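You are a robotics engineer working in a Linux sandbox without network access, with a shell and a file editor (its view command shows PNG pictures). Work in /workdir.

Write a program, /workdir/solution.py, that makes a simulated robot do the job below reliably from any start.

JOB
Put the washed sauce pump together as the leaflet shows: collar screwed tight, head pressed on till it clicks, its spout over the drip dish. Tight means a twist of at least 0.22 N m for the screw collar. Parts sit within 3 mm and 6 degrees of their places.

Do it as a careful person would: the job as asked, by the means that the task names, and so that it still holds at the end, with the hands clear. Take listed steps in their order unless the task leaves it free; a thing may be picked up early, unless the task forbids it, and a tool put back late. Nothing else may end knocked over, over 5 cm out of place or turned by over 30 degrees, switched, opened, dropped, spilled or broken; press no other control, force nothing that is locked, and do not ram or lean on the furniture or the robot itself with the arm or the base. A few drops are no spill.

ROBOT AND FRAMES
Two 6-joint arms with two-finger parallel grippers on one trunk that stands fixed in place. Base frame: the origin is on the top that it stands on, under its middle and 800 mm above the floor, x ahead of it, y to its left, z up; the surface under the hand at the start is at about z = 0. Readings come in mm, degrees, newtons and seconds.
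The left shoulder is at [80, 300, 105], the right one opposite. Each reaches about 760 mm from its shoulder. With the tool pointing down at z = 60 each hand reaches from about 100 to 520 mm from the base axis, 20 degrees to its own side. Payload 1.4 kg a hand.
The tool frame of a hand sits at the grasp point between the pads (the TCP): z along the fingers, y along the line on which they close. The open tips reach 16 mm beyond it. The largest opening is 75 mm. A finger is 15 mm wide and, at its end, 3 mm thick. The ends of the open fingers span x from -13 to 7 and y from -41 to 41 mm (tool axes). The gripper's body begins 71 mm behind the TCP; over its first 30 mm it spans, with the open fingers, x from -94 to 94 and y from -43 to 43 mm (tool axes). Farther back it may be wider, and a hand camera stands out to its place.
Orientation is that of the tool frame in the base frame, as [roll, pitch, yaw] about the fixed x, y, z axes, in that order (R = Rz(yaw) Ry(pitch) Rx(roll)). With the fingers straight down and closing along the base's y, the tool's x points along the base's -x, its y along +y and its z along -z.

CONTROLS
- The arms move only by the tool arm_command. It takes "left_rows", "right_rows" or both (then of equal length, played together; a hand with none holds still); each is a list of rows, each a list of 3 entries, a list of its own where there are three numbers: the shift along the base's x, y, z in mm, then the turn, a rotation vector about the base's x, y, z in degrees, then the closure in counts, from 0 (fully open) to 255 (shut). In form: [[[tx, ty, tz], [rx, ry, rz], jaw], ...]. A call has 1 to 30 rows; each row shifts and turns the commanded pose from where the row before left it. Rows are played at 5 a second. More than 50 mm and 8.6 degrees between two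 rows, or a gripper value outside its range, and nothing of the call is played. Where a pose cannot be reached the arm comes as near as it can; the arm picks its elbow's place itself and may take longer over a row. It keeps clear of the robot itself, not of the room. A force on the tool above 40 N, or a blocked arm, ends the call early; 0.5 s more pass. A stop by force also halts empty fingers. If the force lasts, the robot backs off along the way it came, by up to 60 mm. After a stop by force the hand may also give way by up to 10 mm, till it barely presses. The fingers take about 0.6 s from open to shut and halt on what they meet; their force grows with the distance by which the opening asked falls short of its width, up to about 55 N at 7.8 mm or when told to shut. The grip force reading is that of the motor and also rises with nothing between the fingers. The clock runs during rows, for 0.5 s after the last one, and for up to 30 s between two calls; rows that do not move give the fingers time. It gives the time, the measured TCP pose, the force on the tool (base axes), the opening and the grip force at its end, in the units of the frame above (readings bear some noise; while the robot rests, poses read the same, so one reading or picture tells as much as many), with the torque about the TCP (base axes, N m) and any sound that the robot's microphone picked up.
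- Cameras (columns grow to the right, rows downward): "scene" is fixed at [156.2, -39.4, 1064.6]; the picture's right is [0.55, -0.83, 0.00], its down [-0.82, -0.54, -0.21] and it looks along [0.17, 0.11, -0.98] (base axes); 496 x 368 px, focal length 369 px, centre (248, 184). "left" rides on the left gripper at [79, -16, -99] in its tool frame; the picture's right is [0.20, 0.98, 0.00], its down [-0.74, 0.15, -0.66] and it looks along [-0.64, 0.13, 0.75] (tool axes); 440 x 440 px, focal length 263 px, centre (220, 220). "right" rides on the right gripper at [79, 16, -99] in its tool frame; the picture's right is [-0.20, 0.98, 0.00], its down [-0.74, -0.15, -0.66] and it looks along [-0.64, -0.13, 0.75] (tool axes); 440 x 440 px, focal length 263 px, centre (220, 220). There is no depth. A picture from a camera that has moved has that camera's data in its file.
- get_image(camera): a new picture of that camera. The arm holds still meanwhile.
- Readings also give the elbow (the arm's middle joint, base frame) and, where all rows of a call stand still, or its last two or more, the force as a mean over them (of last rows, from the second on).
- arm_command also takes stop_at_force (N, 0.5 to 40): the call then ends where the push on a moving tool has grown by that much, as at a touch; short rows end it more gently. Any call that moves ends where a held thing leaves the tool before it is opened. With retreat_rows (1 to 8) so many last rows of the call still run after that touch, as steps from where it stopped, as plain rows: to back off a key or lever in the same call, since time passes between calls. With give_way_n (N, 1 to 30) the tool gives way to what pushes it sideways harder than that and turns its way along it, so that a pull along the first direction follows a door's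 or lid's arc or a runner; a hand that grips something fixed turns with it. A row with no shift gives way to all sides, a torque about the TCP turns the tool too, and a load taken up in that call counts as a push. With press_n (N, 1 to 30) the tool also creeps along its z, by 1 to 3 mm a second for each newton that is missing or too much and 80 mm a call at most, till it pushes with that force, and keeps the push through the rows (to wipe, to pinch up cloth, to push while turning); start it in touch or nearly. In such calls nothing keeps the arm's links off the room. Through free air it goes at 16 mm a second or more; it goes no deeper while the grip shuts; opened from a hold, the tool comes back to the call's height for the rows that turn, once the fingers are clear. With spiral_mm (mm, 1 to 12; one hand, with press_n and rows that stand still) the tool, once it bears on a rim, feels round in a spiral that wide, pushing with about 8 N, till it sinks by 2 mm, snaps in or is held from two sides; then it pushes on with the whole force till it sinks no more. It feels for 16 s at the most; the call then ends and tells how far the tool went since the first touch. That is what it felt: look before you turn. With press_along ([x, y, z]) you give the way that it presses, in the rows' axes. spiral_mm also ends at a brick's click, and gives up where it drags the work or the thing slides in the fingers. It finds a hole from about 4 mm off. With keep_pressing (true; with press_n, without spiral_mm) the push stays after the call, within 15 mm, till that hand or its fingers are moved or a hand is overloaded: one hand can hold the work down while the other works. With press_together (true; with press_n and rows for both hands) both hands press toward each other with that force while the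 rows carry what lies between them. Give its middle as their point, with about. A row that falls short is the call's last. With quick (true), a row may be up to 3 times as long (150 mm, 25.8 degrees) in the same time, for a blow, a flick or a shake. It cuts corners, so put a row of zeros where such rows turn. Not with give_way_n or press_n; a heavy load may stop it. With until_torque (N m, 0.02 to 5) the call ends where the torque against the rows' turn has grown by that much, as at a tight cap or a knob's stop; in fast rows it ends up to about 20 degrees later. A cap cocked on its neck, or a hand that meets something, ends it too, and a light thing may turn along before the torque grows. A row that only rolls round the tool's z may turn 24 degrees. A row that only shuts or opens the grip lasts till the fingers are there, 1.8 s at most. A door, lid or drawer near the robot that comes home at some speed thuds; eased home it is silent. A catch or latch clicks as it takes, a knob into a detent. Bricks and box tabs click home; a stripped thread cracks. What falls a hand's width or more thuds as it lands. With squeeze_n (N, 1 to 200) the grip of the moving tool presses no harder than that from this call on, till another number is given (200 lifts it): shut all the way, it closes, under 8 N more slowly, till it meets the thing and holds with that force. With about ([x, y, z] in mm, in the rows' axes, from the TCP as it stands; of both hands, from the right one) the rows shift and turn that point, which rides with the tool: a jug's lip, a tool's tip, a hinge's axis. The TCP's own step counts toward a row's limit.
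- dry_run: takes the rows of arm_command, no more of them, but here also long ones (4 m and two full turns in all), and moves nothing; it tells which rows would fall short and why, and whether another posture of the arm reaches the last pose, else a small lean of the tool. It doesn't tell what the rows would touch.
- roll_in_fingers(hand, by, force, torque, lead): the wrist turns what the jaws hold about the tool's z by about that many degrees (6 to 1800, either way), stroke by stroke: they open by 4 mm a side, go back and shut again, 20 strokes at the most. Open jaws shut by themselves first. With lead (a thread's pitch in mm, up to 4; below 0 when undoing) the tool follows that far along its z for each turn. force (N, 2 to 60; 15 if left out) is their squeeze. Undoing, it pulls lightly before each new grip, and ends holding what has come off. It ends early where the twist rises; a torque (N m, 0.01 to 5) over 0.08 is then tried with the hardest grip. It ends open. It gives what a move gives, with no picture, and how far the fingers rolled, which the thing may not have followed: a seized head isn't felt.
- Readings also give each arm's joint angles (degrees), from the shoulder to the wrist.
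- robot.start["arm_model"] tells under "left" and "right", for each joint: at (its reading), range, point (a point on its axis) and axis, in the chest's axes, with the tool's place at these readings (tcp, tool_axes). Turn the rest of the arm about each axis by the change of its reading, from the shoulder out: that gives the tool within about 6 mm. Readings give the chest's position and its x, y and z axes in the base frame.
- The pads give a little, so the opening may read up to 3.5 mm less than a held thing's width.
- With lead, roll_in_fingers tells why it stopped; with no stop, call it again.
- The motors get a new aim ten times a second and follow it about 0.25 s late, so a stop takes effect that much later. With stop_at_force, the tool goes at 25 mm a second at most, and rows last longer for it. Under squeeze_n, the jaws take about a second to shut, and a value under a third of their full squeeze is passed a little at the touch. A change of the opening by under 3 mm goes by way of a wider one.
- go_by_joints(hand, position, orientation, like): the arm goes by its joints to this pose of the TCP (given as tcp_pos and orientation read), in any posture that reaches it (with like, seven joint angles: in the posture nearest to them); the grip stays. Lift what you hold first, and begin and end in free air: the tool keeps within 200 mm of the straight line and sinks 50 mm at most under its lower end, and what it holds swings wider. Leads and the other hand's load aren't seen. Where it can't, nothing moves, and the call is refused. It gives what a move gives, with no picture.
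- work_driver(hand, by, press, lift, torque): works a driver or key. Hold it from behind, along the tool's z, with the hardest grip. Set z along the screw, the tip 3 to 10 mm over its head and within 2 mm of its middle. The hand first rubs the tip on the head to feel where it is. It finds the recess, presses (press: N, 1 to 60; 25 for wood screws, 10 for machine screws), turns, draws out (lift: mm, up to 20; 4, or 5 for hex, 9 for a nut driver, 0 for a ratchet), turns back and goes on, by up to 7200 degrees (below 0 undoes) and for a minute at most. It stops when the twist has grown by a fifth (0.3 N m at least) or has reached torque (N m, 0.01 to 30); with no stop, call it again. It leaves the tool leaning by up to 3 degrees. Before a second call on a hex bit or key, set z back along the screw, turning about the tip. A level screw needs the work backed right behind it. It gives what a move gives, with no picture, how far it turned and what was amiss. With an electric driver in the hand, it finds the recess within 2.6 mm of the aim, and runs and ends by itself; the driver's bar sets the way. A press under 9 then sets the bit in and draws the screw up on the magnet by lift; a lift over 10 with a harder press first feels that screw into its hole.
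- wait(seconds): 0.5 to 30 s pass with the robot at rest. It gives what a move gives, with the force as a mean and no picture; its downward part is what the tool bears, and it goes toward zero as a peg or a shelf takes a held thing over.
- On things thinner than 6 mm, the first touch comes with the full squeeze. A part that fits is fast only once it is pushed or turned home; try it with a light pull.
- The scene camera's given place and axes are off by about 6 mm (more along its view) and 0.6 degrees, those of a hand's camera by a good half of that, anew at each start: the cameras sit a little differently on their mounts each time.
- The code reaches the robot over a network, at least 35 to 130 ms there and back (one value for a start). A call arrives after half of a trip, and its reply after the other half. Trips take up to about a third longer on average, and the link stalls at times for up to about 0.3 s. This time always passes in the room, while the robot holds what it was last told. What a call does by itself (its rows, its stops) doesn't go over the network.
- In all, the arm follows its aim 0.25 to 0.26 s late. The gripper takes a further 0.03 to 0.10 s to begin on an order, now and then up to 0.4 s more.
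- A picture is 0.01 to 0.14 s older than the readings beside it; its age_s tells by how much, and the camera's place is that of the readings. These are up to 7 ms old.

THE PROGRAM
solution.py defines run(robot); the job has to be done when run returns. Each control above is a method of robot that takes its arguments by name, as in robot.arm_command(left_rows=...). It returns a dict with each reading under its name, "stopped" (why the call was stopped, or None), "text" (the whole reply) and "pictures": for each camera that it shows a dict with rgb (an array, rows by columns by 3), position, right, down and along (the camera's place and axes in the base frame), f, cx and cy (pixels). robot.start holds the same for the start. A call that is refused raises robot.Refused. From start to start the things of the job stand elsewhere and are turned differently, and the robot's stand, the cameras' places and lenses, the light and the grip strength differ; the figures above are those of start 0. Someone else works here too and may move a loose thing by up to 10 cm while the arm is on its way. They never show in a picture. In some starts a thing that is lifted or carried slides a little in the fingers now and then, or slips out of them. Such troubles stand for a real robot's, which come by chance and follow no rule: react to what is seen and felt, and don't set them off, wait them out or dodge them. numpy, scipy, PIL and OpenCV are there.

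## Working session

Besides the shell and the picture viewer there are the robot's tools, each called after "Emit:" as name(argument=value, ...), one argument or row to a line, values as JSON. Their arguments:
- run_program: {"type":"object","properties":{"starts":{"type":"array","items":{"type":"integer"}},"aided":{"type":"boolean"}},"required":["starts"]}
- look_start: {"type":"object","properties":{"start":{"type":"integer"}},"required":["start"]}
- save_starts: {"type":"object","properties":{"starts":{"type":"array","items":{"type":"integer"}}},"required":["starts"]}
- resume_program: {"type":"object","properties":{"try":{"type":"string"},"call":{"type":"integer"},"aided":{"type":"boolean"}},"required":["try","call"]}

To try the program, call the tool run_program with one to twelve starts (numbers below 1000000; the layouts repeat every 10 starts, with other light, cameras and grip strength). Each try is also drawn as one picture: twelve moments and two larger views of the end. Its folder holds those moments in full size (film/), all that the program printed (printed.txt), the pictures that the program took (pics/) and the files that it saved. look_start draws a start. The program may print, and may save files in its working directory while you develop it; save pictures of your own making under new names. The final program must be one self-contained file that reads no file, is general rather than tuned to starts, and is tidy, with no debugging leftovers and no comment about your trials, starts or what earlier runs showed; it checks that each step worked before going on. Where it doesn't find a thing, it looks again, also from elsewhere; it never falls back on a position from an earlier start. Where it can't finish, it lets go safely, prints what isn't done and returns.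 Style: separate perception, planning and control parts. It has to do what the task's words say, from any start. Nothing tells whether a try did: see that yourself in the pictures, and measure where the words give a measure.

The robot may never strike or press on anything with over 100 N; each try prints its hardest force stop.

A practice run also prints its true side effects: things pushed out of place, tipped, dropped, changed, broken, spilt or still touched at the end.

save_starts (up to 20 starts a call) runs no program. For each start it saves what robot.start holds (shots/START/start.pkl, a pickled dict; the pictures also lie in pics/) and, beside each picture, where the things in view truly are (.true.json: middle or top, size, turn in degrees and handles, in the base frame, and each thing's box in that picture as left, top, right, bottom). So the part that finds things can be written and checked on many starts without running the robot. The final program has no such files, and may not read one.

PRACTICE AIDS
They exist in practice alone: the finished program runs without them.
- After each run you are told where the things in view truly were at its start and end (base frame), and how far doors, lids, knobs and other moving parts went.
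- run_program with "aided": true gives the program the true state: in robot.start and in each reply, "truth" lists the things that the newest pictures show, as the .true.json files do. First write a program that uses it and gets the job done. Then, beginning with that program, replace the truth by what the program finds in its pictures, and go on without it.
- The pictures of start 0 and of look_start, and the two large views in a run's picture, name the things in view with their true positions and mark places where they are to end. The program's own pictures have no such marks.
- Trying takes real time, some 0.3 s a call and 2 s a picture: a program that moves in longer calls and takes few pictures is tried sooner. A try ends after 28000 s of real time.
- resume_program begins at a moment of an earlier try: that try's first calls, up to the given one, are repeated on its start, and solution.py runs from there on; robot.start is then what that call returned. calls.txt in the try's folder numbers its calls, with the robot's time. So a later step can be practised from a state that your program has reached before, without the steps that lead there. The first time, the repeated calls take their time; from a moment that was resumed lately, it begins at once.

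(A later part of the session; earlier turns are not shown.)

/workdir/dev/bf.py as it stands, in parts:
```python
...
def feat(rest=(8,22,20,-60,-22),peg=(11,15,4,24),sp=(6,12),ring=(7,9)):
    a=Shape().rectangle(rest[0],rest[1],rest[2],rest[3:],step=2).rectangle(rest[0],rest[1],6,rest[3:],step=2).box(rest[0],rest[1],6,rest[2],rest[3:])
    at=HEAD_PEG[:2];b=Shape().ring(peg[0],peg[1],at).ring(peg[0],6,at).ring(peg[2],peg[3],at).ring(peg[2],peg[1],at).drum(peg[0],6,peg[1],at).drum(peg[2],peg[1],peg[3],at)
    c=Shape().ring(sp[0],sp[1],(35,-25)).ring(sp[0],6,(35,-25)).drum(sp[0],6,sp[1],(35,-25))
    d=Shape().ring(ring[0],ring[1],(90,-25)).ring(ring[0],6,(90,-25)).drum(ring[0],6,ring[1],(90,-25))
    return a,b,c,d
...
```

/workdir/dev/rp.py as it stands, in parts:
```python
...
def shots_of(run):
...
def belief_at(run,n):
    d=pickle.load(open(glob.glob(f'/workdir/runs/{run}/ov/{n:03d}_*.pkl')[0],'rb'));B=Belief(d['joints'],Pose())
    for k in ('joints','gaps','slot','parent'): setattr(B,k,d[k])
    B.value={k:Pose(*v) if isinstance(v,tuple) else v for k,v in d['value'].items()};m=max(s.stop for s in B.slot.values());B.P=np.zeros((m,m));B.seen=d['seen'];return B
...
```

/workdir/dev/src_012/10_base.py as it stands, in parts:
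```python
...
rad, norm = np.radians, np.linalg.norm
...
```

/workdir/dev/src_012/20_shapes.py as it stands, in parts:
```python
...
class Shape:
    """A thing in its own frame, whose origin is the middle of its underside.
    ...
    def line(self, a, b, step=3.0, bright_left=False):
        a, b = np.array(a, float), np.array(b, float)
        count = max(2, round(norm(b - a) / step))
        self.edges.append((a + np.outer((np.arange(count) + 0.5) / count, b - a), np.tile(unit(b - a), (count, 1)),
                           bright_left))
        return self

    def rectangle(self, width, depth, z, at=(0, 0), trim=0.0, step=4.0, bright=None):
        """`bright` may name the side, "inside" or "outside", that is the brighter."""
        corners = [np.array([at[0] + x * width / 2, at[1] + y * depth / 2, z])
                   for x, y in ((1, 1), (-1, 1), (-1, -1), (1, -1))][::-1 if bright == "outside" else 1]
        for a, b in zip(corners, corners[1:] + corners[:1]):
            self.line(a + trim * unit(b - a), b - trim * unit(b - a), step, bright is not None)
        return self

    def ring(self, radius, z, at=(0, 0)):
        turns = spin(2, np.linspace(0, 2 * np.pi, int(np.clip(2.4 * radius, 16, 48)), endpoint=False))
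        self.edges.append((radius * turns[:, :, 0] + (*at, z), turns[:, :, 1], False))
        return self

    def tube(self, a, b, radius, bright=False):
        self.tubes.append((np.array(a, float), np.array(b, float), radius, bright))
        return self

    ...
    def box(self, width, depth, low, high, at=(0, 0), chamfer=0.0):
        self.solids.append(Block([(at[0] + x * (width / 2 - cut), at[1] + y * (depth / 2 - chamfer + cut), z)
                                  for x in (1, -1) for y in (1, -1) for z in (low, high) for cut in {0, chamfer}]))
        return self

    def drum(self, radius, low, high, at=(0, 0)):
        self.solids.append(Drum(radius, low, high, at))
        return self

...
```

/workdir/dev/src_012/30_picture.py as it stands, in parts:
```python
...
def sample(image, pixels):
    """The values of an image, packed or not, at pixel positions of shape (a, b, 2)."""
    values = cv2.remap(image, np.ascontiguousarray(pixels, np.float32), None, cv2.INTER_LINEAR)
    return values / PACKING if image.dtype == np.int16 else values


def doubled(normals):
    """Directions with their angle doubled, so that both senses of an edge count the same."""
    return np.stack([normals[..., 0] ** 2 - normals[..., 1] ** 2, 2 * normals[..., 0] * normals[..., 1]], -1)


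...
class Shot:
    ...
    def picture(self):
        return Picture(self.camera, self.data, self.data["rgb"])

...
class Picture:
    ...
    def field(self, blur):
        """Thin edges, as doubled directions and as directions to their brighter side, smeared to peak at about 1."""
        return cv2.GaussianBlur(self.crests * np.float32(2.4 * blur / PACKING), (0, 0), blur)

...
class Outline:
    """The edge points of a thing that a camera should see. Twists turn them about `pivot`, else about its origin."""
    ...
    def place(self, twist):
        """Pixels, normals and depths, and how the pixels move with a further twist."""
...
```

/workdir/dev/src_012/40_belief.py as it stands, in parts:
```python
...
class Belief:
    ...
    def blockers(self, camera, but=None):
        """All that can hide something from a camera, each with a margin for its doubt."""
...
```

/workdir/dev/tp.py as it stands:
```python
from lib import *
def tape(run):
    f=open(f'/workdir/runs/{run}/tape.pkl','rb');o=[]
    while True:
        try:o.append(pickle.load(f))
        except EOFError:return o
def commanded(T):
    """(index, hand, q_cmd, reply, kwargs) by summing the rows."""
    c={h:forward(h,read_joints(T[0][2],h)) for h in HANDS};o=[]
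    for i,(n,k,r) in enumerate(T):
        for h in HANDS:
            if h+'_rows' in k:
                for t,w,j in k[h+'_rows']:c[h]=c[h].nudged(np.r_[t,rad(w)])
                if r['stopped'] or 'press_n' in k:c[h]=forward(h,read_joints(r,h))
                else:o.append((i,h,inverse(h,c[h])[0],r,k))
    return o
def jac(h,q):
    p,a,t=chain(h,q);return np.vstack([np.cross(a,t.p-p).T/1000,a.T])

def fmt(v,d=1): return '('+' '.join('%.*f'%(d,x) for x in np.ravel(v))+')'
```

View /workdir/dev/v/a.png

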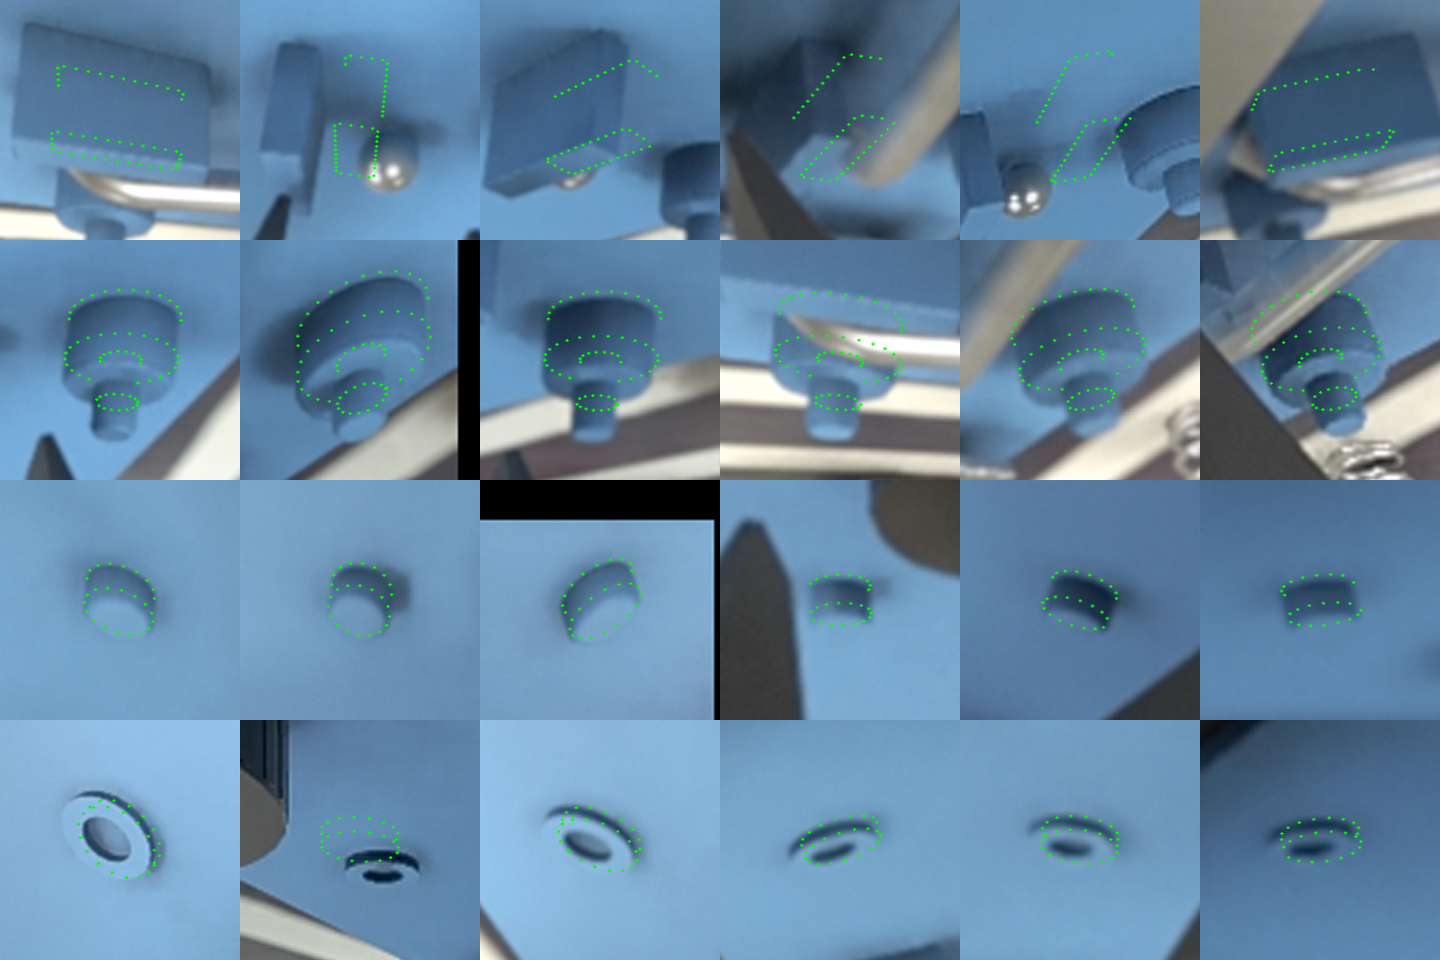

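```bash
cd /workdir/dev; cat > bf2.py <<'E'
from rp import *
from scipy.optimize import minimize
def rest(w,d,h,x,y):
    s=Shape().rectangle(w,d,h,(x,y),step=2).rectangle(w,d,6,(x,y),step=2).box(w,d,6,h,(x,y))
    for a in(1,-1):
        for b in(1,-1): s.line((x+a*w/2,y+b*d/2,6),(x+a*w/2,y+b*d/2,h),2)
    return s
def peg(r,h,r2,h2,x,y): at=(x,y);return Shape().ring(r,h,at).ring(r,6,at).ring(r2,h2,at).drum(r,6,h,at).drum(r2,h,h2,at).tube((x,y,6),(x,y,h),r).tube((x,y,h),(x,y,h2),r2)
def disc(r,h,x,y): at=(x,y);return Shape().ring(r,h,at).ring(r,6,at).drum(r,6,h,at)
for run in sys.argv[1:]:
    V=[]
    for s in shots_of(run):
        if glob.glob(f'/workdir/runs/{run}/ov/{s.n:03d}_*.pkl') and s.camera!='scene':
            B=belief_at(run,s.n)
            if B.seen.get('board') and B.seen['board'][1]>60: V.append((s,B,B.pose(s.camera+' camera')))
    o=[]
    for make,P0 in((rest,(8,36,24,-46,-22)),(peg,(11,17,4,30,-98,-22)),(disc,(6,12,35,-25)),(disc,(9,8,90,-25))):
        sh=make(*P0);W=[]
        for s,B,cam in sorted(V,key=lambda v:norm(v[2].p-v[1].pose('board')(sh.middle))):
            if len(W)<9 and all(norm(cam.p-w[1].p)>25 for w in W):
                pic=s.picture();bl=B.blockers(s.camera,'board')
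                if len(Outline(pic,cam,sh,B.pose('board'),bl))>.8*len(Outline(pic,cam,sh,B.pose('board'),[]))>8: W.append((pic,cam,B.pose('board'),bl))
        def cost(P,blur):
            sh=make(*P);t=[]
            for pic,cam,pose,bl in W:
                O=Outline(pic,cam,sh,pose,[]);px,nr,_,_=O.place(np.zeros(6));t.append((sample(F[id(pic),blur],px[None])[0][:,:2]*doubled(nr)).sum(1).mean() if len(O) else 0)
            return -np.mean(t)
        F={(id(w[0]),b):w[0].field(b) for w in W for b in(2.5,1.2)};P=np.array(P0,float)
        if W:
          for b in(2.5,1.2):
            r=minimize(cost,P,(b,),'Nelder-Mead',options=dict(initial_simplex=np.vstack([P,P+np.eye(len(P))*b*.6]),maxfev=130));P=r.x
          o.append('%s %.2f/%d'%(fmt(P),-r.fun,len(W)))
    print(run[-2:],*o,flush=True)
E
python3 bf2.py 012_start3{0,1,2,4} > /tmp/o1 & python3 bf2.py 012_start3{5,6,8,9} > /tmp/o2; wait; cat /tmp/o1 /tmp/o2
```

```text
30 (7.6 29.7 28.9 -48.2 -22.0) 0.37/9 (11.7 18.1 4.2 32.1 -101.0 -20.9) 0.36/3 (3.6 13.3 35.6 -25.1) 0.43/9 (4.2 9.4 91.8 -24.9) 0.62/9
31 (6.1 29.8 30.3 -46.1 -22.3) 0.28/9 (11.8 17.6 4.2 30.2 -97.9 -21.8) 0.27/1 (5.1 14.8 36.8 -24.7) 0.53/9 (6.3 8.3 92.1 -22.9) 0.52/9
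32 (8.4 29.7 28.4 -48.4 -22.1) 0.33/9 (11.3 18.0 2.8 30.8 -98.4 -20.1) 0.51/1 (5.5 14.2 34.8 -25.1) 0.53/9 (7.9 8.6 92.0 -24.6) 0.59/9
34 (7.7 31.5 27.6 -47.6 -19.0) 0.36/6 (10.5 20.1 3.4 30.1 -98.3 -21.3) 0.35/4 (4.0 13.8 36.5 -27.1) 0.59/2 (3.6 7.1 92.9 -24.0) 0.56/5
35 (6.6 36.4 28.4 -48.1 -25.2) 0.45/9 (10.6 19.3 3.8 29.6 -98.7 -21.5) 0.34/8 (5.5 14.1 34.9 -24.8) 0.50/9 (7.0 8.1 91.6 -24.9) 0.53/9
36 (11.1 28.9 28.0 -50.0 -22.2) 0.24/9 (5.4 14.1 35.1 -24.9) 0.50/8 (3.1 9.2 91.8 -24.2) 0.61/9
38 (11.6 35.1 26.5 -50.5 -25.4) 0.35/6 (11.4 18.5 4.6 29.0 -97.4 -22.4) 0.46/1 (5.5 14.1 35.0 -24.7) 0.48/5 (7.6 7.8 91.5 -24.6) 0.55/5
39 (8.2 40.9 29.1 -47.0 -28.9) 0.51/4 (5.5 14.1 35.1 -24.6) 0.53/9 (7.7 8.8 92.1 -24.6) 0.65/9
```

```bash
cd /workdir/dev; sed -i 's/(90,-25)/(92,-25)/g' bf.py; python3 bf.py "rest=(8,36,28,-48,-25),peg=(11,19,4,31),sp=(5.5,14),ring=(8.5,8)"
```

```text
(no output)
```

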